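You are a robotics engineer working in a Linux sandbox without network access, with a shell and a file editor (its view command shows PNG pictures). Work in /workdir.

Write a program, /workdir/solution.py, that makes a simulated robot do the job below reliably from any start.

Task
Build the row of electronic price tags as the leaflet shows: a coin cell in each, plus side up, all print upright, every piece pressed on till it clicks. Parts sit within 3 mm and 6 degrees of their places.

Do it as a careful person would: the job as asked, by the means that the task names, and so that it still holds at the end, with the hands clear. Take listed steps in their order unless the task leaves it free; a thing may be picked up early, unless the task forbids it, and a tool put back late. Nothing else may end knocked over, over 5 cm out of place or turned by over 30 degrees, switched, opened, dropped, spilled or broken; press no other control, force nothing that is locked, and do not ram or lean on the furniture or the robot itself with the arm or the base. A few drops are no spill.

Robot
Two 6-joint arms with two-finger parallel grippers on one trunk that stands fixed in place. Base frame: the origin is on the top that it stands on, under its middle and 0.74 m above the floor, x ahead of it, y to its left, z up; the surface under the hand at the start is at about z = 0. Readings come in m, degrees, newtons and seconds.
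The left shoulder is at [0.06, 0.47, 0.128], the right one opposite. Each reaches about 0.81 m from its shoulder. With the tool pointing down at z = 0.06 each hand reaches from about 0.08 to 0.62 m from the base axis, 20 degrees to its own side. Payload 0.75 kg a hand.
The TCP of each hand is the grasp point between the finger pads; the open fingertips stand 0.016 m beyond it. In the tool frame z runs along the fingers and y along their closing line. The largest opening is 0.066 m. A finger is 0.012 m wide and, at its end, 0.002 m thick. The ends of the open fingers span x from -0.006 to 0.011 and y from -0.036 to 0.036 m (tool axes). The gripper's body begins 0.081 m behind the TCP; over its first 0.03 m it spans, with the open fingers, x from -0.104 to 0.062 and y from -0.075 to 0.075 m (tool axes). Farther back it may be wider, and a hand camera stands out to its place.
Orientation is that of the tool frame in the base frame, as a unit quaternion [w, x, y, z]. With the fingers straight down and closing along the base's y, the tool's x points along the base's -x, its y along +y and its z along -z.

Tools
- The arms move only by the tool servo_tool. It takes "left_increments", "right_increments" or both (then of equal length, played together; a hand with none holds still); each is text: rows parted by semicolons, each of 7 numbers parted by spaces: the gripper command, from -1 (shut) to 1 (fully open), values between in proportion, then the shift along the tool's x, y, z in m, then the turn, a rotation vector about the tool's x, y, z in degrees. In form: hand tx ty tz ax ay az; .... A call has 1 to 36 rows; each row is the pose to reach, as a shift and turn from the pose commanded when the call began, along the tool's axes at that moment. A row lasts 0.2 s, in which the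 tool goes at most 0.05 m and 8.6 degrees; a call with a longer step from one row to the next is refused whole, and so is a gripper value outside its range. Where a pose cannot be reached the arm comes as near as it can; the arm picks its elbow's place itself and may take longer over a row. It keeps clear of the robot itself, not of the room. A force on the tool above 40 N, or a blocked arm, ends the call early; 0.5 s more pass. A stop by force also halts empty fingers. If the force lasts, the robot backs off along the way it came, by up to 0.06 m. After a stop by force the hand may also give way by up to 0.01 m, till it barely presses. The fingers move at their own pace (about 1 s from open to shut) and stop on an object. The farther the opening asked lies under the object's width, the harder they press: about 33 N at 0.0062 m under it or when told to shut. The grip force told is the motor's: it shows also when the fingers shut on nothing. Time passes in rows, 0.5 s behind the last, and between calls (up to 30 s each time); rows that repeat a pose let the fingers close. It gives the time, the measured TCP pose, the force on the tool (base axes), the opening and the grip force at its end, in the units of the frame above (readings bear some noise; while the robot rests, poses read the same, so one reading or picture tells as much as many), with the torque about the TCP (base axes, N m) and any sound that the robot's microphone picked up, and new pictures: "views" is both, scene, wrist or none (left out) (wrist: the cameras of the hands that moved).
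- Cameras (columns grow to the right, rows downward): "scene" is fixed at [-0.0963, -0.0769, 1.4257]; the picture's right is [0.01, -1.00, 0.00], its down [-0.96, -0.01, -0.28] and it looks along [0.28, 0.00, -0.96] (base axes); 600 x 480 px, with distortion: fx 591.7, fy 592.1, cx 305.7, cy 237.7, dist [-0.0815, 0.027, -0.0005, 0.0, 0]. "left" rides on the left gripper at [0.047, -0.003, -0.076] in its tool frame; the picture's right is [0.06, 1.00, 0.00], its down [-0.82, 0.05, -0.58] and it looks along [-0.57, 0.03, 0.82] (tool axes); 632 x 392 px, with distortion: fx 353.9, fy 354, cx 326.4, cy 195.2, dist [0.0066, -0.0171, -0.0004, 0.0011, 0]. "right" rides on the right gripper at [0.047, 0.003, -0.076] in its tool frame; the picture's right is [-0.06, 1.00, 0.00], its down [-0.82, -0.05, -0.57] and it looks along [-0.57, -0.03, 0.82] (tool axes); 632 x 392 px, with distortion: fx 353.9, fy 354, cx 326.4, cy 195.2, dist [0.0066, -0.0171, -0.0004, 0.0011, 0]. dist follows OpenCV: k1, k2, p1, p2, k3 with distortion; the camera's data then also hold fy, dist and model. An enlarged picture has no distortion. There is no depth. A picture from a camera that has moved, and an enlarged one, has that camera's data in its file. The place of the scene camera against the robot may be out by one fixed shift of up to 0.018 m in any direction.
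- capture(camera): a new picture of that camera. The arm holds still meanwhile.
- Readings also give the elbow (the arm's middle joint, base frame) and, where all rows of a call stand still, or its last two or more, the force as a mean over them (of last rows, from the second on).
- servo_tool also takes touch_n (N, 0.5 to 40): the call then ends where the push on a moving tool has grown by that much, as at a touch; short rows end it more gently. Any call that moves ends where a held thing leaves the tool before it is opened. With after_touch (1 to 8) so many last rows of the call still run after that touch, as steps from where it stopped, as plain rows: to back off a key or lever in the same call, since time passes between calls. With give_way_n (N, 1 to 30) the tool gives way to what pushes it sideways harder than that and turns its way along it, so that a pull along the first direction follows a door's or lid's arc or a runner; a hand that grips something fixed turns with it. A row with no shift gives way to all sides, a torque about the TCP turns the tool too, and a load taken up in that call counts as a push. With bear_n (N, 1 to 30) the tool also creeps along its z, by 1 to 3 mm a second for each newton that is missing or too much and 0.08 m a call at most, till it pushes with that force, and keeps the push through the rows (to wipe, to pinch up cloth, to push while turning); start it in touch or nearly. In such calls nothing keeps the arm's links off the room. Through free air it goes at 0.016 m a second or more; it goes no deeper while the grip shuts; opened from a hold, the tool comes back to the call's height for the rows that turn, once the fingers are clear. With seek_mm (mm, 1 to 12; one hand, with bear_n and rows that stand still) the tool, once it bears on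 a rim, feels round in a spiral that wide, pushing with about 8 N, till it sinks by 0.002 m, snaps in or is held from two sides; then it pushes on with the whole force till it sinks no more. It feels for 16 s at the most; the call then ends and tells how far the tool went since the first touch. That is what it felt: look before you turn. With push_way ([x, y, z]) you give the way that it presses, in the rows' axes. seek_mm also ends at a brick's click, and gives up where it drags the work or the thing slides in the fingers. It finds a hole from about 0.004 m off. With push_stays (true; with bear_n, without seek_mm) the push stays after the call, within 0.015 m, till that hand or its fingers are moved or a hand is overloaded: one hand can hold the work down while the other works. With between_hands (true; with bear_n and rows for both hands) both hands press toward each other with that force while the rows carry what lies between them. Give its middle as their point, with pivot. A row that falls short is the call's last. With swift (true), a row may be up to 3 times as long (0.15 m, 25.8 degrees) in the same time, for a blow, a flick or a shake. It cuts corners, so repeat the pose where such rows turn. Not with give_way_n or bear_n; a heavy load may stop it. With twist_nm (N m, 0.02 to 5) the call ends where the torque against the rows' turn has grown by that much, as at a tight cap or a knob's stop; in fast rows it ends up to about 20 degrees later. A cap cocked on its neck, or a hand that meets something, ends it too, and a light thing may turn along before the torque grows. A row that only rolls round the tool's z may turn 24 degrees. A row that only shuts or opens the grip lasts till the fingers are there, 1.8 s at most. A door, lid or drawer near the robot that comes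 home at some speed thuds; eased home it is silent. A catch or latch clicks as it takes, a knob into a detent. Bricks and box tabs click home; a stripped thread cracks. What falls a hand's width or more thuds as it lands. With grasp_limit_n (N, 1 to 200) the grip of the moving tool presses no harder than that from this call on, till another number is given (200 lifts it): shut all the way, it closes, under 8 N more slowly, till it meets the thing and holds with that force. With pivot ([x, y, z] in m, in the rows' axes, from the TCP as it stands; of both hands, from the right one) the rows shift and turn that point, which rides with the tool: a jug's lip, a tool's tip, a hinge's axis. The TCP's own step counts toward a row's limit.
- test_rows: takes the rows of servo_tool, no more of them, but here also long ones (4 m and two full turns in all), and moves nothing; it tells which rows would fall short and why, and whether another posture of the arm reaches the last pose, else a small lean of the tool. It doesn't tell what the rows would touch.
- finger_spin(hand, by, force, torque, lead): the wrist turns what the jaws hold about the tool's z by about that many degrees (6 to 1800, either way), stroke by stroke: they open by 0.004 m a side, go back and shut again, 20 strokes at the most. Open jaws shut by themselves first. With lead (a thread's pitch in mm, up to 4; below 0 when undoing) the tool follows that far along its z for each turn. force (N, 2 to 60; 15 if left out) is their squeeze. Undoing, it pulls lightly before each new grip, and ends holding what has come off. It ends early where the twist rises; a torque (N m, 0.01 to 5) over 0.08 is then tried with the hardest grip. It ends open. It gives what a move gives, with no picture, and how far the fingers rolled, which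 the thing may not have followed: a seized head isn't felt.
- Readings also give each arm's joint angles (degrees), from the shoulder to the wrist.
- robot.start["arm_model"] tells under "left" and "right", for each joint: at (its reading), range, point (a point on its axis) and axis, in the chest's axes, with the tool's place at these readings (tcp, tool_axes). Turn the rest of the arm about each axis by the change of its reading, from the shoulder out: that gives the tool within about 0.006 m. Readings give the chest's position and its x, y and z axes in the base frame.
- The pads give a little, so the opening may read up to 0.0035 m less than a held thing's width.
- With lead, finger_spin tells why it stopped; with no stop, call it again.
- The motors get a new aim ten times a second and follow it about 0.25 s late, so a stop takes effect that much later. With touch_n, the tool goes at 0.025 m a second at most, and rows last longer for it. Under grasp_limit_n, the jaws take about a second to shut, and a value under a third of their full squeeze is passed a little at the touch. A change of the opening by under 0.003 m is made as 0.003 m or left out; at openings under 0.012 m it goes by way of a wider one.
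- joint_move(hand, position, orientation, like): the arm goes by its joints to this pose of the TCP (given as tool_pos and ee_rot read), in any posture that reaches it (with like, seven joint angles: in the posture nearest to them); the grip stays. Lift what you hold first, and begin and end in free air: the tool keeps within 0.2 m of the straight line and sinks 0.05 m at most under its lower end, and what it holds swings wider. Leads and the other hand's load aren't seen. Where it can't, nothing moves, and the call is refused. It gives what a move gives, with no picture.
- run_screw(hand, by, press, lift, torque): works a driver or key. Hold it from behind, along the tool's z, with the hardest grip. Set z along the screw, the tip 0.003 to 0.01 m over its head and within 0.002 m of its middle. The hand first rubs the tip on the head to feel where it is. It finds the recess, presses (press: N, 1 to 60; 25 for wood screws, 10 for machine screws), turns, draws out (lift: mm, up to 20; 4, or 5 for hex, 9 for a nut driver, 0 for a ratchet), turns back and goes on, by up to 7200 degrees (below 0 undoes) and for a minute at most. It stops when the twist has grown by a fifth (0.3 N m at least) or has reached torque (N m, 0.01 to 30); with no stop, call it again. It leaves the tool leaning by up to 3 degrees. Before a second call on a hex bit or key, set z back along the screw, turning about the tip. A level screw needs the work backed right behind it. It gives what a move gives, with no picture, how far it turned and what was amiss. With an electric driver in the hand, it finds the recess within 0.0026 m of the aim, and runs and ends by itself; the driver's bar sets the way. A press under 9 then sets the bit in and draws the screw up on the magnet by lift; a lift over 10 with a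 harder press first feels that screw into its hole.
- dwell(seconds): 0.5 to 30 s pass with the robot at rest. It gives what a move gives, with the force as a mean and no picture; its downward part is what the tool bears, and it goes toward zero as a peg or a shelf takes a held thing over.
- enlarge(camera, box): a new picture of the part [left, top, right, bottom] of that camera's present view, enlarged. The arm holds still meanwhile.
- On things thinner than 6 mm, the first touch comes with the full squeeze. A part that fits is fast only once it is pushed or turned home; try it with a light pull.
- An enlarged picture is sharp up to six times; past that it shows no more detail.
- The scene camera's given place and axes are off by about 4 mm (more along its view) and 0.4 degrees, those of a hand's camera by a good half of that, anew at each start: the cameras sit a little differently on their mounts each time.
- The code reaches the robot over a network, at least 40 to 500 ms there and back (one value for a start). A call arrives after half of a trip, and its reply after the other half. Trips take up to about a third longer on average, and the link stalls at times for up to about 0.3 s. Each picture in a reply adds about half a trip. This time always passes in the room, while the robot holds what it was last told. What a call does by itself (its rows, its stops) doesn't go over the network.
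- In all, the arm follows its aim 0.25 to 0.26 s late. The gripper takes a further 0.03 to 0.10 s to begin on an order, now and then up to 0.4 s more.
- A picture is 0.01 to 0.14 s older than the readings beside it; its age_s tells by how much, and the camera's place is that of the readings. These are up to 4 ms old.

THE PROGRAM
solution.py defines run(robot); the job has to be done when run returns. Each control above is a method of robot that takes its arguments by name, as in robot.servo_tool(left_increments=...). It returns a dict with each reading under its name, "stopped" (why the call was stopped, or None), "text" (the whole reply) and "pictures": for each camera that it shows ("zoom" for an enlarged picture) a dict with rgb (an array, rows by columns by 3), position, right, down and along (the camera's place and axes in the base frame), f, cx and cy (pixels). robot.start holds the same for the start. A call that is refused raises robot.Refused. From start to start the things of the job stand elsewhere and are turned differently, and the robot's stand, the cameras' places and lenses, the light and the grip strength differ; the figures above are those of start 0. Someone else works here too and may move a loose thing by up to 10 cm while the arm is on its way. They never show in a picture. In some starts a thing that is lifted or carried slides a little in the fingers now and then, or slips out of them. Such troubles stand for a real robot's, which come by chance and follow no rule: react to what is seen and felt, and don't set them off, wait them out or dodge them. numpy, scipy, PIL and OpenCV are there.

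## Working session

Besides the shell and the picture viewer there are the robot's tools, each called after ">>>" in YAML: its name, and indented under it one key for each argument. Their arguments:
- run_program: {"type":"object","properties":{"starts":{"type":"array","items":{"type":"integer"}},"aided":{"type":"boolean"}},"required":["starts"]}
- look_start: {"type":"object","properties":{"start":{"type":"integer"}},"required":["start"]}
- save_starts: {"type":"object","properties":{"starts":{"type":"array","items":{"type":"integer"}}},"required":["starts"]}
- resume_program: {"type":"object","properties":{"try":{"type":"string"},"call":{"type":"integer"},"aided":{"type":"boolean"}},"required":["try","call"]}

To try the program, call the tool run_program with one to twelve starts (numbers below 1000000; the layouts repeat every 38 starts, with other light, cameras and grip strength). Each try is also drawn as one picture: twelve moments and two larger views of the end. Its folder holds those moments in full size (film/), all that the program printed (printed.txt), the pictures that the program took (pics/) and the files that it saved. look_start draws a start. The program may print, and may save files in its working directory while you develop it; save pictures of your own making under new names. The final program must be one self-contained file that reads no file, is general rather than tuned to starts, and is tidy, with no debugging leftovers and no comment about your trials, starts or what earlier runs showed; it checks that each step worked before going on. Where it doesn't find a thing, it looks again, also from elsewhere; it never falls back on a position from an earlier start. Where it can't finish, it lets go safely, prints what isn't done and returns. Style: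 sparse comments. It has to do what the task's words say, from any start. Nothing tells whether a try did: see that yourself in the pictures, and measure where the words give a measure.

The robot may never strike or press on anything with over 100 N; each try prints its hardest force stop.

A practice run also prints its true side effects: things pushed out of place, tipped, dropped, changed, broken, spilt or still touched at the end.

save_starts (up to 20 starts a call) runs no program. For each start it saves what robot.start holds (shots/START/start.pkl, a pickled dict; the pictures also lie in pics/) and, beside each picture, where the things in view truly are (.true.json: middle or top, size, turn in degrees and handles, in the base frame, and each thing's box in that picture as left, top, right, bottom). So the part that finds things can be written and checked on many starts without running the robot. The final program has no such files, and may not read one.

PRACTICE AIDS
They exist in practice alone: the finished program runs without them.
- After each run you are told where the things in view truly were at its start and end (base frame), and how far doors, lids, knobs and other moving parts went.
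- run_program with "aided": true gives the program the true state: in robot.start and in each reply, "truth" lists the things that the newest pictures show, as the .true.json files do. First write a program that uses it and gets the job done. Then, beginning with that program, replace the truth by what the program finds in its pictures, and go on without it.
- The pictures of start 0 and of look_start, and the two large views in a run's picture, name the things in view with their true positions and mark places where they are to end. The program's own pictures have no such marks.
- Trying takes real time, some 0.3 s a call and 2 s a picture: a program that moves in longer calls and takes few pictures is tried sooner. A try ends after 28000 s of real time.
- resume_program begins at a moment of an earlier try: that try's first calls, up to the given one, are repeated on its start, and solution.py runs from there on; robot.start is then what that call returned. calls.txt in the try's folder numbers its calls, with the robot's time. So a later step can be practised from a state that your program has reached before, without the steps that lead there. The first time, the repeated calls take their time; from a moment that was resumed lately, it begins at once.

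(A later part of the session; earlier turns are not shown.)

```bash
cd /workdir; ls; ls dev src runs | head -120; wc -l src/*.py; cat dev/build.sh; cat dev/fault.py
```

```text
__pycache__
dev
pics
runs
shots
solution.py
src
start0
dev:
_e.py
a2.py
a3.py
a4.py
build.sh
cal.py
cal2.py
cal3.py
cal4.py
cells.sh
drag.py
e1.py
e2.py
e3.py
e4.py
fault.py
ins.sh
karm.py
kin.py
lg.sh
lib.py
log.py
m.png
m2.png
mock.py
mont.py
mv.py
pv.py
rec.py
rect.py
rp.py
sm.py
sub.py
sv.py
t1.py
t10.py
t11.py
t12.py
t13.py
t14.py
t15.py
t16.py
t17.py
t18.py
t19.py
t2.py
t20.py
t21.py
t22.py
t23.py
t24.py
t25.py
t26.py
t27.py
t28.py
t3.py
t4.py
t5.py
t6.py
t7.py
t8.py
t9.py
tab.py
tab2.py
x1.py
x2.py
x3.py
x4.py
x5.py
x6.py
x7.py
x8.py
xlib.py

runs:
004_start1
005_start1
006_start1
007_start1
008_start1
009_start0
009_start12
009_start13
009_start17
009_start19
009_start2
009_start25
009_start3
009_start31
009_start34
009_start5
009_start9
010_start0
011_start0
012_start0
013_start0
014_start0
014_start1
014_start13
014_start16
014_start31
014_start5
015_start0
015_start13
015_start31
015_start5
016_start0
017_start0
018_start10
018_start20
018_start24
018_start7
019_start0
020_start0
020_start24
021_start0
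021_start24
022_start1
022_start10
  103 src/a_base.py
  127 src/b_models.py
  240 src/c_fit.py
   97 src/d_belief.py
  213 src/e_arm.py
   88 src/f_room.py
  117 src/g_find.py
  225 src/h_eyes.py
  554 src/i_job.py
 1764 total
#!/bin/bash
# build.sh [extra dev files]: concatenates src into solution.py
cd /workdir; cat src/[a-z]_*.py "$@" > solution.py; python3 -m py_compile solution.py && wc -l solution.py


# dev only: lets go of cells off their holders
_lower=Job.lower;OFF=[(4,0,0),(-6,3,20),(14,-3,-35),(0,2,8)]
def _l(self,arm,place,seat):
    if place[0]!='cell' or not OFF:return _lower(self,arm,place,seat)
    x,y,a=OFF.pop(0);g=lambda h:self.rail.pose@seat@flat(x*MM,y*MM,h,a*DEG)@inv(arm.held.T)
    self.inspect(arm,place,g(.04));arm.straight(g(.02));self.look(arm);arm.touching=True;arm.straight(g(.004),step=.003);trace('FAULT',x,y,a);return True
Job.lower=_l
```

```bash
cd /workdir; cat src/a_base.py src/b_models.py src/c_fit.py
```

```text
"""Builds the row of electronic price tags with two arms and their hand cameras."""
from itertools import product

import cv2
import numpy as np
from scipy import linalg, ndimage, special
from scipy.spatial.transform import Rotation

MM = 0.001
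DEG = np.pi / 180
EX, EY, EZ = np.eye(3)
RNG = np.random.default_rng(0)
norm = np.linalg.norm


# ---------------------------------------------------------------- poses

def rot(v):
    return Rotation.from_rotvec(v).as_matrix()


def rotvec(R):
    return Rotation.from_matrix(R[:3, :3]).as_rotvec()


def rz(a):
    c, s = np.cos(a), np.sin(a)
    return np.array([[c, -s, 0], [s, c, 0], [0, 0, 1]])


def ry(a):
    c, s = np.cos(a), np.sin(a)
    return np.array([[c, 0, s], [0, 1, 0], [-s, 0, c]])


def pose(p=(0, 0, 0), R=None):
    T = np.eye(4)
    T[:3, 3] = p
    if R is not None:
        T[:3, :3] = R
    return T


def flat(x, y, z=0.0, yaw=0.0):
    return pose((x, y, z), rz(yaw))


def inv(T):
    return pose(-T[:3, :3].T @ T[:3, 3], T[:3, :3].T)


def apply(T, P):
    return np.asarray(P) @ T[:3, :3].T + T[:3, 3]


def twist(x):
    return pose(x[:3], rot(x[3:]))


def offset(A, B):
    """Shift and turn from A to B in A's axes."""
    D = inv(A) @ B
    return np.r_[D[:3, 3], rotvec(D)]


def adjoint(T):
    """Maps a small motion in T's own axes to one in the outer axes."""
    A = np.zeros((6, 6))
    A[:3, :3] = A[3:, 3:] = T[:3, :3]
    A[:3, 3:] = np.cross(T[:3, 3], T[:3, :3].T).T
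    return A


def raised(T, dz):
    return pose(EZ * dz) @ T


def yaw_of(T):
    return np.arctan2(T[1, 0], T[0, 0])


def tilt_of(T):
    return np.arccos(np.clip(T[2, 2], -1, 1))


HALF_TURN = flat(0, 0, 0, np.pi)


def first(items):
    return items[0]


def wrap(a):
    return (a + np.pi) % (2 * np.pi) - np.pi


def spread(xy, z, tilt, yaw):
    """Covariance of a pose from deviations in mm and degrees."""
    return np.diag([xy * MM, xy * MM, z * MM, tilt * DEG, tilt * DEG, yaw * DEG]) ** 2


def grid(xs, ys, z=0.0):
    return np.stack(np.meshgrid(xs, ys, z, indexing="ij"), -1)[:, :, 0]


# ---------------------------------------------------------------- shapes of the parts
# Part frame: origin under the middle, x to the row's right, y to the print's top. Sizes in mm.

COLOUR = {k: np.array(v, float) for k, v in dict(
    wood=(180, 130, 82), mat=(60, 60, 57), stand=(88, 86, 82), paper=(215, 203, 185),
    rib=(140, 150, 182), floor=(118, 127, 156), white=(200, 192, 172), tray=(172, 164, 148),
    ring=(50, 48, 48), board=(38, 108, 52), chip=(38, 34, 32), gold=(215, 175, 75),
    screen=(185, 183, 163), header=(58, 56, 54), plus=(88, 86, 82), pink=(210, 70, 128),
    yellow=(220, 184, 48), orange=(215, 108, 42), green=(52, 135, 66), red=(180, 42, 36),
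    black=(52, 51, 50), post=(34, 33, 32), star=(215, 150, 50), steel=(-1, -0.95, -0.87)).items()}
SHINES = (55, 190)  # steel mirrors the room: its colour is a negative share of either of these
SIDE_SHADE = 0.62


def box(x0, x1, y0, y1, z0, z1, colour):
    return np.array([x0, y0, z0]) * MM, np.array([x1, y1, z1]) * MM, None, colour


def tube(x, inner, outer, z0, z1, colour):
    return box(x - outer, x + outer, -outer, outer, z0, z1, colour)[:2] + (inner * MM, colour)


def frame(hx, hy, wall, z0, z1, colour):
    return [box(-hx, hx, hy - wall, hy, z0, z1, colour), box(-hx, hx, -hy, wall - hy, z0, z1, colour),
            box(-hx, wall - hx, -hy, hy, z0, z1, colour), box(hx - wall, hx, -hy, hy, z0, z1, colour)]


class Shape:
    """Upright boxes and tubes, with points along their edges; blurs only add colour."""

    def __init__(self, solids, blurs=()):
        edges = [e for s in solids for e in self.edges_of(*s[:3])]
        self.sharp, self.blurs = solids, blurs
        self.solids = solids = [*solids, *blurs]
        self.lo = np.array([s[0] for s in solids])
        self.hi = np.array([s[1] for s in solids])
        self.colours = np.array([COLOUR[s[3]] for s in solids])
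        self.size = self.hi.max(0) - self.lo.min(0)
        self.corners = np.array([(-1, -1, 0), (1, -1, 0), (1, 1, 0), (-1, 1, 0)]) * self.size / 2
        self.points = np.vstack([e[0] for e in edges])
        self.tangents = np.vstack([e[1] for e in edges])

    def with_part(self, kind, at):
        """This shape with a part fixed on it, less what the part hides. A cell has play, so it is a blur."""
        part = SHAPES[kind]
        sharp, blurs = ([s for s in own if (np.abs(np.array(s[:2]) - at)[:, :2] > part.size[:2] / 2 - MM).any()]
                        + [(lo + at, hi + at, *rest) for lo, hi, *rest in added]
                        for own, added in zip((self.sharp, self.blurs), ((), part.sharp[:1]) if kind == "cell" else (part.sharp, part.blurs)))
        return Shape(sharp, blurs)

    @staticmethod
    def edges_of(lo, hi, inner):
        levels = (lo[2], hi[2]) if hi[2] - lo[2] > 1.2 * MM else (hi[2],)
        if inner is not None:
            a = np.arange(48) * np.pi / 24
            c, s, mid = np.cos(a), np.sin(a), (lo + hi) / 2
            for r in filter(None, (inner, (hi[0] - lo[0]) / 2)):
                for z in levels:
                    yield np.c_[mid[0] + r * c, mid[1] + r * s, z + 0 * a], np.c_[-s, c, 0 * a]
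            return
        for k in range(3):
            n = int((hi[k] - lo[k]) / (1.7 * MM))
            if n < (4 if k == 2 else 2):
                continue
            along = np.linspace(lo[k], hi[k], n + 2)[1:-1]
            ends = [(lo[0], hi[0]), (lo[1], hi[1]), levels]
            ends[k] = (0,)
            for corner in [(x, y, z) for x in ends[0] for y in ends[1] for z in ends[2]]:
                t = np.eye(3)[k]
                yield corner + along[:, None] * t, np.tile(t, (n, 1))

    def cast(self, origin, rays):
        """Distance and colour of each ray's first hit; inf where it misses."""
        rays = np.where(np.abs(rays) < 1e-9, 1e-9, rays)
        best, colour = np.full(len(rays), np.inf), np.zeros((len(rays), 3))
        recip = 1 / rays.T
        for (lo, hi, inner, _), tint in zip(self.solids, self.colours):
            a, b = (lo - origin)[:, None] * recip, (hi - origin)[:, None] * recip
            near, far = np.minimum(a, b), np.maximum(a, b)
            enter, leave = near.max(0), far.min(0)
            if inner is not None:
                o, d2 = (origin - (lo + hi) / 2)[:2], (rays[:, :2] ** 2).sum(1)
                mid = -(rays[:, :2] @ o) / d2
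                miss2 = o @ o - mid ** 2 * d2
                half, hole = (np.sqrt(np.maximum(r * r - miss2, 0) / d2) for r in ((hi[0] - lo[0]) / 2, inner))
                enter, leave = np.maximum(near[2], mid - half), np.minimum(far[2], mid + half)
                enter = np.where(np.abs(enter - mid) < hole, mid + hole, enter)
            hit = (enter < leave) & (enter > 0) & (enter < best)
            best[hit] = enter[hit]
            colour[hit] = tint * np.where(enter[hit] > near[2][hit], SIDE_SHADE, 1.0)[:, None]
        return best, colour


RAIL_FLOOR, CELL_SEAT, FRONT_SEAT, RING_X, STAND_PLATE, STAND_TOP = 4.0, 3.0, 9.0, -12.0, 5.0, 13.5
TAG_X, STOP_X, CELL_X = (-135.0, -57.0, 57.0, 135.0), (-185.0, 185.0), (-75.0, -25.0, 25.0, 75.0)
RIB_X = [side * x for x in (18, 96, 174, 196) for side in (-1, 1)]
FRONTS = ("orange", "green", "red", "black")
SHAPES = {
    "rail": Shape([box(-198.6, 198.6, -22.1, 22.1, 0, 3.65, "floor"),
                   box(-198.6, 198.6, 20.2, 22.5, 3.65, 6.3, "rib"), box(-198.6, 198.6, -22.5, -20.2, 3.65, 6.3, "rib")]
                  + [box(x - 2.1, x + 2.1, -20.2, 20.2, 3.65, 6, "rib") for x in RIB_X]),
    "back": Shape(frame(36, 19, 2, 0, 10.75, "white")
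                  + [box(-34, 34, -17, 17, 0, 2, "tray"), tube(RING_X, 12.9, 15.05, 2, 5.6, "ring"),
                     tube(RING_X, 0, 12.91, 2, 3, "white"), box(-19, -5, -2.45, 2.45, 2.5, 3.1, "gold"),
                     box(5.35, 33.45, -15.1, 15.1, 2, 3.8, "board"), box(13.6, 24.15, -5.35, 4.9, 3.8, 3.9, "chip")]),
    "cell": Shape([tube(0, 0, 12.07, 0.4, 4.8, "steel"),
                   box(-4.8, 4.8, 1.8, 4.5, 4.8, 5, "plus"), box(-1.35, 1.35, -1.7, 8, 4.8, 5, "plus")]),
    "stand": Shape([box(-100, 100, -20, 20, 0, STAND_PLATE, "stand")] + [tube(x, 0, 8.5, STAND_PLATE, STAND_TOP, "post") for x in CELL_X]),
    "flag": Shape([box(-15, 15, -19.1, 19.1, 0, 15.5, "pink"), box(-14.3, 14.3, 15.5, 18.1, 15.5, 15.6, "white")],
                  [tube(0, 0, 10.5, 15.5, 15.6, "star")]),
    "stop": Shape([box(-7.65, 7.65, -18.85, 18.85, 0, 15.3, "yellow")]),
    **{colour: Shape([box(-35.95, 35.95, -18.85, 18.85, 2, 8.5, colour), box(-33.2, 33.2, -16.2, 16.2, 0, 2, colour),
                      box(-30.1, 30.1, -14.6, 5.75, 8.2, 8.6, "screen"), box(-30.1, 30.1, 5.75, 14.55, 8.2, 8.6, "header")])
       for colour in FRONTS},
}


def family(kind):
    return FRONTS if kind in FRONTS else (kind,)


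def from_above(shape, P):
    """Heights and colours of the shape over these points; the height is -inf beside it."""
    far, colour = shape.cast(EZ * 100, P - EZ * 100)
    return 100 - 100 * far, np.maximum(colour, -SHINES[1] * colour)


# ---------------------------------------------------------------- fitting shapes to a picture

TIP = np.array([0.003, 0, 0.016])
# One finger's outline in the tool frame, y counted from its pad.
FINGER = np.array([[-13, 0, -52], [-1.9, 0, 16], [8.3, 0, 16], [8.5, 2, 16], [13.7, 24.7, -19.5],
                   [17, 26, -19.5], [17, 90, -19.5], [-13, 90, -52]]) * MM


def finger_outlines(gap):
    return [(FINGER + EY * gap / 2) * (1, side, 1) for side in (1, -1)]


class View:
    """A hand camera's picture. Poses in it are in the tool frame."""

    def __init__(self, picture, mount, gap):
        self.rgb = picture["rgb"].astype(np.float32)
        self.f = np.array([picture["f"], picture.get("fy", picture["f"])])
        self.centre = np.array([picture["cx"], picture["cy"]])
        self.dist = np.array(picture.get("dist", np.zeros(5)), float)
        self.gap = gap
        self.sharp = cv2.GaussianBlur(self.rgb, (0, 0), 0.7)
        self.soft = cv2.GaussianBlur(self.rgb, (0, 0), 2.5)
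        self.set_mount(mount)

    def set_mount(self, mount):
        self.mount, self.to_camera = mount, inv(mount)
        hidden = np.zeros(self.rgb.shape[:2], np.uint8)
        for outline in finger_outlines(self.gap):
            Q = apply(self.to_camera, outline)
            cv2.fillPoly(hidden, [np.int32(Q[:, :2] / Q[:, 2:] * self.f + self.centre)], 1)
        hidden[[0, -1]] = hidden[:, [0, -1]] = 1
        self.clear = cv2.distanceTransform(1 - hidden, cv2.DIST_L2, 3)

    def project(self, P):
        Q = apply(self.to_camera, P)
        z = np.maximum(Q[..., 2], 1e-3)
        x, y = np.clip(Q[..., 0] / z, -1.5, 1.5), np.clip(Q[..., 1] / z, -1.5, 1.5)
        k1, k2, p1, p2, k3 = self.dist
        r2 = x * x + y * y
        k = 1 + r2 * (k1 + r2 * (k2 + r2 * k3))
        return np.stack([x * k + 2 * p1 * x * y + p2 * (r2 + 2 * x * x),
                         y * k + p1 * (r2 + 2 * y * y) + 2 * p2 * x * y], -1) * self.f + self.centre

    @staticmethod
    def read(image, uv):
        return cv2.remap(image, uv.astype(np.float32), None, cv2.INTER_LINEAR)

    def sees(self, uv, margin=4):
        u = np.clip(uv[..., 0], 0, self.clear.shape[1] - 1).astype(int)
        v = np.clip(uv[..., 1], 0, self.clear.shape[0] - 1).astype(int)
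        return self.clear[v, u] > margin


def contrast(a, b):
    return 2 * (a - b) / (a + b + 16)


def visible_edges(view, shape, T, others=()):
    """Edge points that show, with the colour steps expected across them over wood and over the mat."""
    P, t = apply(T, shape.points), shape.tangents @ T[:3, :3].T
    eye = view.mount[:3, 3]
    far = norm(P - eye, axis=1)
    ray = (P - eye) / far[:, None]
    across = np.cross(ray, t)
    length = norm(across, axis=1)
    index = np.flatnonzero(view.sees(view.project(P)) & (far < 0.55) & (length > 0.3) & (RNG.random(len(P)) < length * 0.16 / far + 0.15))
    P, far, ray, across = P[index], far[index], ray[index], across[index] / length[index, None]
    rays = np.vstack([ray + across * px / view.f[0] for px in (0.05, -0.05, 1.5, -1.5)])
    depth, colour = shape.cast(apply(inv(T), eye), rays @ T[:3, :3])
    depth, colour = depth.reshape(4, -1), colour.reshape(4, -1, 3)
    keep = (np.abs(depth[:2].min(0) - far) < 0.5 * MM) & (np.abs(colour[0] - colour[1]).sum(1) > 0.5)
    P, index, across, ray, far = P[keep], index[keep], across[keep], ray[keep], far[keep]
    depth, colour, keep = depth[2:, keep], colour[2:, keep], np.ones(len(P), bool)
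    rays = np.vstack([ray + across * px / view.f[0] for px in (1.5, -1.5, 4, -4)])
    for other, To in others:
        hit, tint = other.cast(apply(inv(To), eye), rays @ To[:3, :3])
        hit, tint = hit.reshape(4, -1), tint.reshape(4, -1, 3)
        keep &= hit[2:].min(0) > far - 2.5 * MM
        colour, depth = np.where((hit[:2] < depth)[..., None], tint[:2], colour), np.minimum(depth, hit[:2])
    steps = []
    for ground in ("wood", "mat"):
        for shine in SHINES if (colour < 0).any() else SHINES[:1]:
            sides = np.where(np.isinf(depth)[..., None], COLOUR[ground] * 0.85, np.maximum(colour, -shine * colour))
            steps.append(contrast(sides[0], sides[1]))
    steps = np.stack(steps, 1)
    keep &= norm(steps, axis=2).max(1) > 0.15
    return shape.points[index[keep]], shape.tangents[index[keep]], across[keep] @ T[:3, :3], steps[keep]


class Edges:
    """How well the picture shows each expected edge, at offsets along the edge's normal."""

    def __init__(self, view, T, points, tangents, across, steps, reach):
        P, R = apply(T, points), T[:3, :3]
        self.uv = uv = view.project(P)
        moves = np.stack([view.project(P + R[:, k] * 1e-5) - uv for k in range(3)], -1) / 1e-5
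        along = np.einsum("nik,nk->ni", moves, tangents)
        along /= norm(along, axis=1)[:, None]
        normal = np.c_[-along[:, 1], along[:, 0]]
        pull = np.einsum("ni,nik->nk", normal, moves)
        sign = np.sign((pull * across).sum(1))[:, None]
        self.normal, pull = normal * sign, pull * sign
        self.J = np.c_[pull, np.cross(points, pull)]
        self.reach = reach
        grid = uv[:, None] + np.arange(-reach - 1, reach + 2)[:, None] * self.normal[:, None]
        line = sum(view.read(view.sharp, grid + k * along[:, None]) for k in (-2, 0, 2)) / 3
        slope = line[:, 2:] - line[:, :-2]
        level = view.read(view.soft, grid[:, 1:-1]) + 8
        size = norm(steps, axis=2) + 1e-6
        way = steps / size[..., None]
        step = slope / level
        match = np.einsum("nkc,ngc->nkg", step, way)
        stray = np.sqrt(np.maximum((step ** 2).sum(2)[..., None] - match ** 2, 0))
        score = np.clip(match - 0.6 * stray, 0, None) / (0.18 * size[:, None] + 0.03)
        ground = score.argmax(2)[..., None]
        self.score = np.tanh(score.max(2)) * view.sees(grid[:, 1:-1], 3)
        self.raw = np.take_along_axis(np.einsum("nkc,ngc->nkg", slope, way), ground, 2)[..., 0]

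    def peaks(self):
        a, b, c = self.raw[:, :-2], self.raw[:, 1:-1], self.raw[:, 2:]
        is_peak = (b > a) & (b >= c)
        place = np.arange(1 - self.reach, self.reach) + 0.5 * (c - a) / np.where(is_peak, 2 * b - a - c, np.inf)
        return place, self.score[:, 1:-1] * is_peak

    def search(self, root):
        """The best small motion by ever narrower random draws; root is the prior's square root."""
        A, rows = self.J @ root, np.arange(len(self.J))
        drawn, width = np.zeros((1, 6)), np.eye(6) * 1.2
        for count, blur in ((1500, 0.16), (700, 0.1), (500, 0.06), (400, 0.04), (300, 0.02)):
            table = ndimage.maximum_filter1d(self.score, 1 + 2 * int(blur * self.reach), axis=1)
            table = ndimage.gaussian_filter1d(table, 0.7 + blur * self.reach / 2, axis=1)
            table[:, [0, -1]] = 0
            x = np.vstack([drawn, drawn[RNG.integers(len(drawn), size=count)] + RNG.normal(size=(count, 6)) @ width])
            k = np.clip(np.rint(x @ A.T).astype(int) + self.reach, 0, 2 * self.reach)
            value = table[rows, k].mean(1) - 0.004 * (x ** 2).sum(1)
            drawn = x[np.argsort(-value)[:20]]
            width = np.linalg.cholesky(np.linalg.inv(A.T @ A / len(A) / (blur * self.reach / 2.5) ** 2 + 4 * np.eye(6))).T
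        return root @ drawn[0]

    def refine(self, prior, mean):
        place, weight = self.peaks()
        x = np.zeros(6)
        for sigma in (2.2, 1.6, 1.2, 0.9, 0.8, 0.7):
            near = weight * np.exp(-0.5 * ((place - (self.J @ x)[:, None]) / sigma) ** 2)
            total = near.sum(1) + 1e-9
            w = total / (total + 0.15) / 2.0
            info, pull = self.J.T @ (self.J * w[:, None]), self.J.T @ (w * (near * place).sum(1) / total)
            x = np.linalg.solve(info + prior, pull + prior @ mean)
        self.found = (weight * (np.abs(place - (self.J @ x)[:, None]) < 1.5)).max(1) > 0.25
        return x, info, pull - info @ x


class Fit:
    """Pose of a shape in a view, near a guess of known covariance; wider adds to that about the middle of what shows."""

    def __init__(self, view, shape, guess, cov, wider=np.zeros((6, 6)), others=()):
        self.T, self.quality, self.count = guess, 0.0, 0
        for stage in range(4):
            if stage < 3:
                seen = visible_edges(view, shape, self.T, others)
            if len(seen[0]) < 12:
                self.quality = 0.0
                return
            middle = adjoint(pose(seen[0].mean(0)))
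            if stage == 0:
                cov = cov + middle @ wider @ middle.T
                root, few = np.linalg.cholesky(cov), [a[::1 + len(a) // 400] for a in seen]
                reach = 2.5 * norm(Edges(view, self.T, *few, 2).J @ root, axis=1).mean()
                x = Edges(view, self.T, *few, int(np.clip(reach, 8, 70))).search(root)
            else:
                self.edges = Edges(view, self.T, *seen, 7)
                x, info, pull = self.edges.refine(np.linalg.inv(cov), offset(self.T, guess))
                crosswise = self.edges.found[np.abs(seen[1][:, 1]) > 0.7]
                self.quality = min(self.edges.found.mean(), 0.15 + (crosswise.sum() + 3) / (len(crosswise) + 3))
                self.count = len(seen[0])
            self.T = self.T @ twist(x)
        cov = np.linalg.inv(info + np.linalg.inv(spread(50, 50, 50, 50)))
        ray, extent = seen[0].mean(0) - apply(inv(self.T), view.mount[:3, 3]), np.ptp(seen[0], axis=0).max()
        # The errors along one long edge don't average out.
        self.rest, self.noise = cov @ pull, cov * np.clip(extent / 0.05, 1, 4) + middle @ spread(0.15, 0.15, 0, 0.15) @ middle.T
        self.depth_noise = middle @ spread(0, 0, 0.4, 0) @ middle.T
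        self.depth_noise[:3, :3] += np.outer(ray, ray) * (norm(ray) / view.f[0] / min(shape.size.max(), 0.07)) ** 2


def top_of(view, kind, G):
    """The colours seen at points all over a part's top, its own colours there, and which of them show."""
    shape = SHAPES[kind]
    P = grid(*(np.linspace(-0.47, 0.47, n) * size for n, size in zip((30, 30), shape.size))).reshape(-1, 3)
    height, colours = from_above(shape, P)
    uv = view.project(apply(G, P + np.maximum(height, 0)[:, None] * EZ))
    return view.read(view.sharp, uv[None])[0], colours, view.sees(uv) & (height > 0)


def likeness(view, kind, G):
    seen, own, shown = top_of(view, kind, G)
    return np.corrcoef(seen[shown].ravel(), own[shown].ravel())[0, 1] if shown.mean() > 0.3 else 0.0


def uprightness(view, kind, G):
    """Above 0 if the part lies as G says, below 0 if it lies half a turn round."""
    seen, own, shown = top_of(view, kind, G)
    both = shown & shown[::-1]
    seen, own = (seen - seen[::-1])[both], (own - own[::-1])[both]
    return np.sum(seen * own) / (norm(seen) * norm(own) + 3e4)


def hue_errors(view, G):
    """How ill each front's colour, with any glare, explains the frame seen round a screen."""
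    seen, own, shown = top_of(view, FRONTS[0], G)
    rim, screen = (seen[shown & (own == COLOUR[name]).all(1)] for name in (FRONTS[0], "screen"))
    if min(len(rim), len(screen)) < 25:
        return 0.0
    ratio = (np.median(rim, axis=0) + 1) / (np.percentile(screen, 75, axis=0) + 1)
    glare = np.geomspace(25, 900, 24)[:, None] - 40
    errors = [ratio - (COLOUR[name] + glare) / (COLOUR["screen"] + glare) for name in FRONTS]
    return np.min(np.std(errors, axis=2) + 0.15 * np.abs(np.mean(errors, axis=2)), axis=1)


def plus_sign(view, G):
    """Shift and turn of a cell whose plus sign shows in the tag with its holder at G, or None."""
    bar, half, aside, step = 1.35 * MM, 4.8 * MM, 3.15 * MM, 0.25 * MM
    P, square = grid(np.arange(-80, 161) * step, np.arange(-56, 57) * step, 4.8 * MM), grid(*[np.arange(-24, 25) * step] * 2)
    uv, centres, best = view.project(apply(G, P)), P[24:-24, 24:-24].reshape(-1, 3), (0.0,)
    shown = cv2.blur(np.float32(view.sees(uv)), (41, 41))[24:-24, 24:-24] > 0.9
    shade = np.log(view.read(view.sharp, uv).mean(2) + 8)
    shade -= cv2.GaussianBlur(shade, (0, 0), 6)
    for yaw in np.arange(-45, 45) * DEG if shown.any() else ():
        Q = np.sort(np.abs(square @ rz(yaw))[..., :2])
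        cross = np.float32(special.expit(np.maximum(Q[..., 0] - bar, Q[..., 1] - half) / (0.2 * MM)))
        score = shown * cv2.matchTemplate(shade, cross - cv2.GaussianBlur(cross, (0, 0), 6), cv2.TM_CCOEFF_NORMED)
        best = max(best, (score.max(), yaw, *centres[score.argmax(), :2]))
    trace("   plus", round(best[0], 2))
    if best[0] < 0.52:
        return None
    # The sign lies off the cell's middle, which tells its four turns apart where the cell is in the holder.
    poses = [np.r_[best[2:] - rz(yaw)[:2, 1] * aside, wrap(yaw)] for yaw in best[1] + np.arange(4) * np.pi / 2]
    return next((x for x in poses if norm(x[:2]) < 1.3 * MM), poses[0])
```

```bash
cd /workdir; cat src/d_belief.py src/e_arm.py src/f_room.py
```

```text
# ---------------------------------------------------------------- what is known of the things and the arms

class Belief:
    """One Kalman filter over the arms' own errors and the poses of all things."""

    def __init__(self):
        self.P, self.members = np.zeros((0, 0)), []

    def add(self, member, cov):
        member.index = np.arange(len(self.P), len(self.P) + len(cov))
        self.P = linalg.block_diag(self.P, cov)
        self.members.append(member)

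    def rows(self, *blocks):
        H = np.zeros((6, len(self.P)))
        for index, block in blocks:
            H[:, index] += block
        return H

    def spread(self, H):
        return H @ self.P @ H.T

    def assign(self, index, H, noise):
        """The errors at index become H times all errors, plus noise."""
        cross = H @ self.P
        self.P[index], self.P[:, index] = cross, cross.T
        self.P[np.ix_(index, index)] = cross @ H.T + noise

    def loosen(self, index, noise):
        self.P[np.ix_(index, index)] += noise

    def surprise(self, H, residual, noise):
        return residual @ np.linalg.solve(self.spread(H) + noise, residual)

    def update(self, H, residual, noise):
        cross = self.P @ H.T
        gain = np.linalg.solve(H @ cross + noise, cross.T).T
        self.P -= gain @ cross.T
        self.P = (self.P + self.P.T) / 2
        step = gain @ residual
        for member in self.members:
            member.correct(step[member.index])


class Thing:
    """T is in the base frame, or in the frame of its carrier: an arm's tool or another thing."""

    def __init__(self, belief, kind, T, cov, carrier=None):
        self.belief, self.kind, self.shape, self.T, self.carrier = belief, kind, SHAPES[kind], T, carrier
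        self.merit, self.upright, self.hues = 0.0, 0.1, np.zeros(len(FRONTS))
        belief.add(self, cov)

    def correct(self, step):
        self.T = self.T @ twist(step)

    @property
    def pose(self):
        return self.T if self.carrier is None else self.carrier.pose @ self.T

    def turn_round(self):
        self.T, self.upright = self.T @ HALF_TURN, -self.upright
        self.belief.assign(self.index, self.belief.rows((self.index, adjoint(HALF_TURN))), 0)

    def recognise(self, view, G):
        """Adds a view's say on its colour and on which way up its print lies."""
        weight = min(1, 0.15 / norm(G[:3, 3] - view.mount[:3, 3]))
        self.upright += weight * uprightness(view, self.kind, G)
        if self.kind in FRONTS:
            self.hues += weight * hue_errors(view, G)
            self.kind = FRONTS[self.hues.argmin()]
            self.shape = SHAPES[self.kind]

    def settle(self):
        if self.upright < 0:
            self.turn_round()

    def near(self, point, distance):
        return norm(np.maximum(np.abs(apply(inv(self.pose), point)) - self.shape.size / 2, 0)[:2]) < distance

    def slopes(self):
        H = self.belief.rows((self.index, np.eye(6)))
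        return H if self.carrier is None else H + adjoint(inv(self.T)) @ self.carrier.slopes()

    def seen_from(self, other):
        G = inv(other.pose) @ self.pose
        return G, self.slopes() - adjoint(inv(G)) @ other.slopes()

    def hand_over(self, carrier, noise):
        self.T, H = (self.pose, self.slopes()) if carrier is None else self.seen_from(carrier)
        self.carrier = carrier
        self.belief.assign(self.index, H, noise)

    def reset(self, T, cov, carrier=None):
        self.T, self.carrier = T, carrier
        self.belief.assign(self.index, self.belief.rows(), cov)


# ---------------------------------------------------------------- the arms

OPEN = 0.066
PAD_END = 0.0015  # the pads touch this much sooner than the nominal fingertips


def grip_for(gap):
    return float(np.clip(2 * gap / OPEN - 1, -1, 1))


class Mishap(Exception):
    """A step went wrong, and the job may go on once the arm is free."""


class Linkage:
    LOW = np.array([-170, -100, 16, -170, -100, -172]) * DEG
    HIGH = np.array([170, 68, 175, 170, 123, 172]) * DEG

    def __init__(self, start, hand):
        model = start["arm_model"][hand]
        points = np.array(model["point"] + [model["tcp"]])[[1, 3, 5, 7]]
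        links = np.diff(points, axis=0)
        self.shoulder = points[0] + start["chest position"]
        self.upper, self.fore, self.hand = norm(links, axis=1)
        self.crank = np.arctan2(np.cross(EZ, links[0]) @ model["axis"][1], links[0, 2]) - model["at"][1] * DEG

    def chain(self, q):
        """Tool pose, and a point and the direction of each joint's axis."""
        waist = rz(q[0])
        forearm = waist @ ry(q[1] + q[2])
        rolled = forearm @ rz(q[3])
        R = rolled @ ry(q[4]) @ rz(q[5])
        elbow = self.shoulder + waist @ ry(q[1] + self.crank)[:, 2] * self.upper
        wrist = elbow + forearm[:, 2] * self.fore
        return (pose(wrist + R[:, 2] * self.hand, R), np.array([self.shoulder] * 2 + [elbow] + [wrist] * 3),
                np.array([EZ, waist[:, 1], waist[:, 1], forearm[:, 2], rolled[:, 1], R[:, 2]]))

    def forward(self, q):
        return self.chain(q)[0]

    def jacobian(self, q):
        """Motion of the tool in its own axes for each joint."""
        T, points, axes = self.chain(q)
        return np.c_[np.cross(axes, T[:3, 3] - points) @ T[:3, :3], axes @ T[:3, :3]].T

    def inverse(self, T):
        w = T[:3, 3] - T[:3, 2] * self.hand - self.shoulder
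        d, a, b = norm(w), self.upper, self.fore
        bend = np.arccos(np.clip((d * d - a * a - b * b) / (2 * a * b), -1, 1))
        lift = np.arctan2(np.hypot(w[0], w[1]), w[2]) - np.arctan2(b * np.sin(bend), a + b * np.cos(bend))
        waist = np.arctan2(w[1], w[0])
        W = (rz(waist) @ ry(lift + bend)).T @ T[:3, :3]
        return np.array([waist, lift - self.crank, bend + self.crank, np.arctan2(W[1, 2], W[0, 2]),
                         np.arccos(np.clip(W[2, 2], -1, 1)), np.arctan2(W[2, 1], -W[2, 0])])

    def sweep(self, q0, q1):
        """Joint rows between two postures, with the TCP on an arc round the shoulder."""
        ends = [self.forward(q)[:3, 3] - self.shoulder for q in (q0, q1)]
        a, b = (np.array([np.arctan2(p[1], p[0]), np.hypot(p[0], p[1]), p[2]]) for p in ends)
        turn = norm(self.jacobian((q0 + q1) / 2)[3:] @ (q1 - q0))
        count = int(max(norm((b - a) * (max(a[1], b[1]), 1, 1)) / 0.036, turn / (7 * DEG))) + 1
        rows = []
        for t in np.linspace(0, 1, count + 1)[1:]:
            T, (turn, reach, height) = self.forward(q0 + (q1 - q0) * t), a + (b - a) * t
            T[:3, 3] = self.shoulder + rz(turn) @ (reach, 0, height)
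            rows.append(self.inverse(T))
        return rows


class Arm:
    """Its errors are fixed joint offsets, play that changes as it moves, and the camera's seat."""
    OFFSET = np.array([1.0, 0.8, 0.8, 2.0, 1.5, 3.0]) * DEG
    PLAY = np.array([0.2, 0.2, 0.25, 0.3, 0.3, 0.3]) * DEG
    FRICTION = np.array([0.27, 0.7, 0.35, 0.12, 0.15, 0.22]) * DEG
    STIFFNESS = np.array([43, 265, 227, 14, 37, 10.0])

    def __init__(self, robot, hand, belief):
        self.robot, self.hand, self.belief = robot, hand, belief
        self.side = 1 if hand == "left" else -1
        self.link = Linkage(robot.start, hand)
        self.offsets, self.play, self.q = np.zeros(6), np.zeros(6), None
        self.held, self.held_width, self.touching, self.astray = None, 0.0, False, True
        self.clicks = self.touches = 0
        picture = robot.start["pictures"][hand]
        axes = Rotation.from_matrix(np.c_[picture["right"], picture["down"], picture["along"]]).as_matrix()
        self.mount = pose(-EZ * PAD_END) @ inv(self.read_pose(robot.start)) @ pose(picture["position"], axes)
        seat = adjoint(self.mount) @ spread(1.7, 2.5, 0.2, 0.2) @ adjoint(self.mount).T
        belief.add(self, linalg.block_diag(np.diag(self.OFFSET ** 2), np.diag(self.PLAY ** 2), seat))
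        self.note(robot.start)
        self.aim, self.grip = self.q, 1.0
        self.lag = np.array([self.FRICTION, -self.FRICTION]) + np.array([0, 0.2, 0.55, 0, -0.1, 0]) * DEG

    def correct(self, step):
        self.offsets, self.play = self.offsets + step[:6], self.play + step[6:12]
        self.mount = twist(step[12:]) @ self.mount

    @property
    def error(self):
        return self.offsets + self.play

    @property
    def pose(self):
        return self.link.forward(self.q + self.error)

    def slopes(self):
        J = self.link.jacobian(self.q + self.error)
        return self.belief.rows((self.index[:6], J), (self.index[6:12], J))

    def read_pose(self, reply):
        turn = Rotation.from_quat(np.roll(reply[self.hand + "_ee_rot"], -1))
        return pose(reply[self.hand + "_tool_pos"], turn.as_matrix())

    def note(self, reply):
        q = self.link.inverse(self.read_pose(reply))
        if self.q is not None:
            moved = np.abs(q - self.q)
            keep = np.exp(-(moved + 0.05 * moved.sum()) / (12 * DEG))
            self.play = self.play * keep
            index = self.index[6:12]
            self.belief.assign(index, self.belief.rows((index, np.diag(keep))), np.diag(self.PLAY ** 2 * (1 - keep ** 2)))
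        self.q, self.reply, self.gap = q, reply, reply[self.hand + "_finger_gap"]
        self.listen(reply)

    def listen(self, reply):
        heard = " ".join(line for line in reply["text"].splitlines() if line.startswith("heard"))
        self.clicks += ("snap" in heard or "click" in heard) - ("pop" in heard)

    @property
    def slipped(self):
        return self.held is not None and self.gap < self.held_width * 0.7

    def sync(self, lift):
        """Rises a little by a move after which the commanded pose is known; a stretched arm also draws in."""
        here = self.link.forward(self.q)
        inward = (self.link.shoulder - here[:3, 3]) * (1, 1, 0)
        goals = [pose(inward * share + EZ * lift) @ here for share in np.linspace(0, 0.1, 11)]
        T = next((T for T in goals if self.link.inverse(T)[2] > 25 * DEG), goals[-1])
        turn = np.roll(Rotation.from_matrix(T[:3, :3]).as_quat(), 1)
        self.note(self.robot.joint_move(hand=self.hand, position=T[:3, 3].tolist(), orientation=turn.tolist(),
                                        like=list(self.reply[self.hand + "_joint angles"])))
        self.aim, self.astray, self.touching = self.link.inverse(T), False, False

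    def rows_for(self, aims):
        start = self.link.forward(self.aim)
        rows = [np.r_[self.grip, offset(start, self.link.forward(q)) / np.repeat([1, DEG], 3)] for q in aims]
        return {self.hand + "_increments": ";".join(" ".join(f"{v:.6f}" for v in row) for row in rows)}

    def servo(self, aims, grip=None, **options):
        """Plays rows of commanded joint angles; False if it was stopped."""
        self.grip = self.grip if grip is None else grip
        for first in range(0, len(aims), 36):
            chunk = aims[first:first + 36]
            self.note(self.robot.servo_tool(**self.rows_for(chunk), **options))
            self.aim = self.q if self.reply["stopped"] else chunk[-1]
            if self.slipped or "out of reach" in self.reply["text"] or self.reply["stopped"] and not self.touching:
                self.astray = True
                raise Mishap("the part slipped" if self.slipped else "the arm was held up")
            if self.reply["stopped"]:
                return False
        return True

    def aim_for(self, q, way=0):
        """The command that brings the joints to q against weight and friction, moving that way."""
        reach = norm((self.link.chain(q)[1][3] - self.link.shoulder)[:2])
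        return q - self.lag.mean(0) + way * (self.lag[0] - self.lag[1]) / 2 - np.eye(6)[1] * 1.9 * DEG * reach

    def follow(self, path, grip=None):
        """Moves along rows of joint readings."""
        aims, slack, way, before = [], self.q, np.zeros(6), self.q
        for q in path:
            slack = np.clip(slack, q - 0.1 * DEG, q + 0.1 * DEG)
            way = (q - slack) / (0.1 * DEG)
            aims.append(self.aim_for(q, way))
        if not self.servo(self.subdivided(aims + [aims[-1], self.aim_for(path[-1])]), grip):
            return False
        miss = np.clip(self.q - path[-1], -0.7 * DEG, 0.7 * DEG)
        if not self.touching:
            self.lag += 0.3 * miss * np.array([way < -0.9, way > 0.9]) * (np.abs(self.q - before) > 0.05 * DEG)
        return True

    def push(self, q, force):
        """Leans on what lies under the tool with about this force (base axes), from the posture q."""
        torque = self.link.jacobian(q)[:3].T @ (self.link.forward(q)[:3, :3].T @ force)
        aim = self.aim_for(q, np.clip(torque, -1, 1)) + torque / self.STIFFNESS
        return self.servo(self.subdivided(list(np.linspace(self.aim, aim, 6)[1:]) + [aim] * 3))

    def set_gap(self, gap):
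        return self.servo([self.aim], grip=grip_for(gap))

    def subdivided(self, aims):
        rows, last = [], self.aim
        for q in aims:
            step = offset(self.link.forward(last), self.link.forward(q))
            count = int(max(norm(step[:3]) / 0.045, norm(step[3:]) / (8 * DEG))) + 1
            rows += list(np.linspace(last, q, count + 1)[1:])
            last = q
        return rows

    def joints_for(self, T):
        return self.link.inverse(T) - self.error

    def straight(self, T, step=0.02, **options):
        start = self.pose
        change = offset(start, T)
        count = int(max(norm(change[:3]) / step, norm(change[3:]) / (5 * DEG))) + 1
        return self.follow([self.joints_for(start @ twist(change * t)) for t in np.linspace(0, 1, count + 1)[1:]], **options)

    def view(self):
        reply = self.robot.capture(camera=self.hand)
        self.listen(reply)
        return View(reply["pictures"][self.hand], self.mount, self.gap)


# ---------------------------------------------------------------- keeping clear of the room

MAP_STEP = 0.003
MAP_X, MAP_Y = np.arange(-0.15, 0.72, MAP_STEP), np.arange(-0.75, 0.75, MAP_STEP)
BOARD_TOP, BOARD_SLOPE = 0.265, np.tan(18 * DEG)
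# Balls round the gripper: centre in the tool frame, and radius.
GRIPPER = np.array([(x, y, z, r) for z in (-0.09, -0.12) for x, y, r in (
    (-0.094, 0.02, 0.01), (-0.094, -0.02, 0.01), (-0.06, 0, 0.025), (0.052, 0.02, 0.012), (0.052, -0.02, 0.012),
    (0, 0.06, 0.02), (0, -0.06, 0.02))] + [(0.005, y, -0.02, 0.01) for y in (-0.045, 0.045)] + [(0, 0, -0.16, 0.045)])
# The same for the robot's own guard, which keeps the gripper off the arm's base.
HULL = np.array([(x, side * y, z, r) for side in (1, -1) for x, y, z, r in (
    (1, 36, -30, 10), (17, 54, -70, 0), (-81, 31, -115, 1), (-95, 30, -154, 2), (45, 3, -83, 4), (44, 33, -118, 3),
    (-4, 46, -87, 18), (-12, 0, -151, 30))]) * MM


def cells_of(P):
    index = np.rint((P[..., :2] - (MAP_X[0], MAP_Y[0])) / MAP_STEP).astype(int)
    return np.clip(index[..., 0], 0, len(MAP_X) - 1), np.clip(index[..., 1], 0, len(MAP_Y) - 1)


def paint(mask, thing, value):
    cv2.fillConvexPoly(mask.view(np.uint8), np.int32(cells_of(apply(thing.pose, thing.shape.corners)))[::-1].T.copy(), value)


class Room:
    """Boards that lean back behind the work, side walls, the mast and the arms' bases."""

    def __init__(self, shoulders):
        self.shoulders = shoulders
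        self.front = np.full(len(MAP_Y), 0.36)
        self.sides = [shoulders[1][1] - 0.15, shoulders[0][1] + 0.15]
        self.bare = np.zeros((len(MAP_X), len(MAP_Y)), bool)

    def learn(self, wood, things):
        """The room reaches as far as the table's top and the things on it were seen."""
        labels = ndimage.label(ndimage.binary_opening(wood, iterations=2))[0]
        self.bare = labels == np.bincount(labels.ravel(), minlength=2)[1:].argmax() + 1
        table = self.bare.copy()
        for thing in things:
            paint(table, thing, 1)
        far = ndimage.maximum_filter1d((table * MAP_X[:, None]).max(0), 7)
        self.front = np.maximum(ndimage.minimum_filter1d(far, 21), 0.36)
        wide = MAP_Y[table.sum(0) > 20]
        self.sides = [np.min(wide - 0.01, initial=-0.6), np.max(wide + 0.01, initial=0.6)]

    def clearance(self, arm, q):
        T, points, _ = arm.link.chain(q)
        shoulder, elbow, wrist = points[[0, 2, 3]]
        corner = shoulder + rz(q[0]) @ ry(q[1])[:, 2] * arm.link.upper * np.cos(arm.link.crank)
        x, y, z = np.vstack([apply(T, GRIPPER[:, :3]), wrist, (2 * wrist + elbow) / 3, corner]).T
        radius = np.r_[GRIPPER[:, 3], 0.045, 0.04, 0.04]
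        board = np.maximum((np.interp(y, MAP_Y, self.front) + z * BOARD_SLOPE - x) * 0.95, z - BOARD_TOP)
        room = np.min([board, y - self.sides[0], self.sides[1] - y, np.hypot(x, y) - 0.025], axis=0) - radius
        hull = apply(T, HULL[:, :3])
        out = norm(hull[:, :2] - shoulder[:2], axis=1)
        base = (np.minimum(np.maximum(out - 0.127, hull[:, 2] - 0.086), out - 0.06) - HULL[:, 3]).min() - 0.007
        return min(room.min(), 1.5 * base, 4 * base, (z - radius)[:14].min() - 0.015)

    def ease(self, arm, T):
        """How well the tool can work at T: 0 at best, below -3 not at all."""
        q = arm.link.inverse(T)
        margin = np.minimum(q - arm.link.LOW, arm.link.HIGH - q).min()
        if margin < 7 * DEG or abs(q[3]) > 80 * DEG or abs(q[0]) > 120 * DEG:
            return -9.0
        return -max(0, 1 - self.clearance(arm, q) / 0.03) * 2 - max(0, 1 - (q[2] / DEG - 23) / 22)

    def route(self, arm, goal):
        """Joint rows to the goal, by way of points nearer the base where the direct sweep is tight."""
        link, start, best = arm.link, arm.q + arm.error, None

        def drawn(q, by):
            T = link.forward(q)
            out = (T[:3, 3] - link.shoulder) * (1, 1, 0)
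            T[:3, 3] += out * (np.clip(0.31, norm(out) - by, norm(out) + by) / norm(out) - 1)
            return link.inverse(T)

        enough = min(0.025, self.clearance(arm, start) - 0.002, self.clearance(arm, goal) - 0.002)
        for first, last in ((0, 0), (0.05, 0), (0, 0.05), (0.06, 0.06), (0.12, 0.03), (0.03, 0.12), (0.12, 0.12), (0.3, 0.3)):
            vias = [start] + [drawn(q, by) for q, by in ((start, first), (goal, last)) if by] + [goal]
            rows = [q for a, b in zip(vias, vias[1:]) for q in link.sweep(a, b)]
            room = min(self.clearance(arm, q) for q in rows)
            if best is None or room > best[0] + 0.002:
                best = room, rows
            if room > enough:
                break
        return [q - arm.error for q in best[1]]
```

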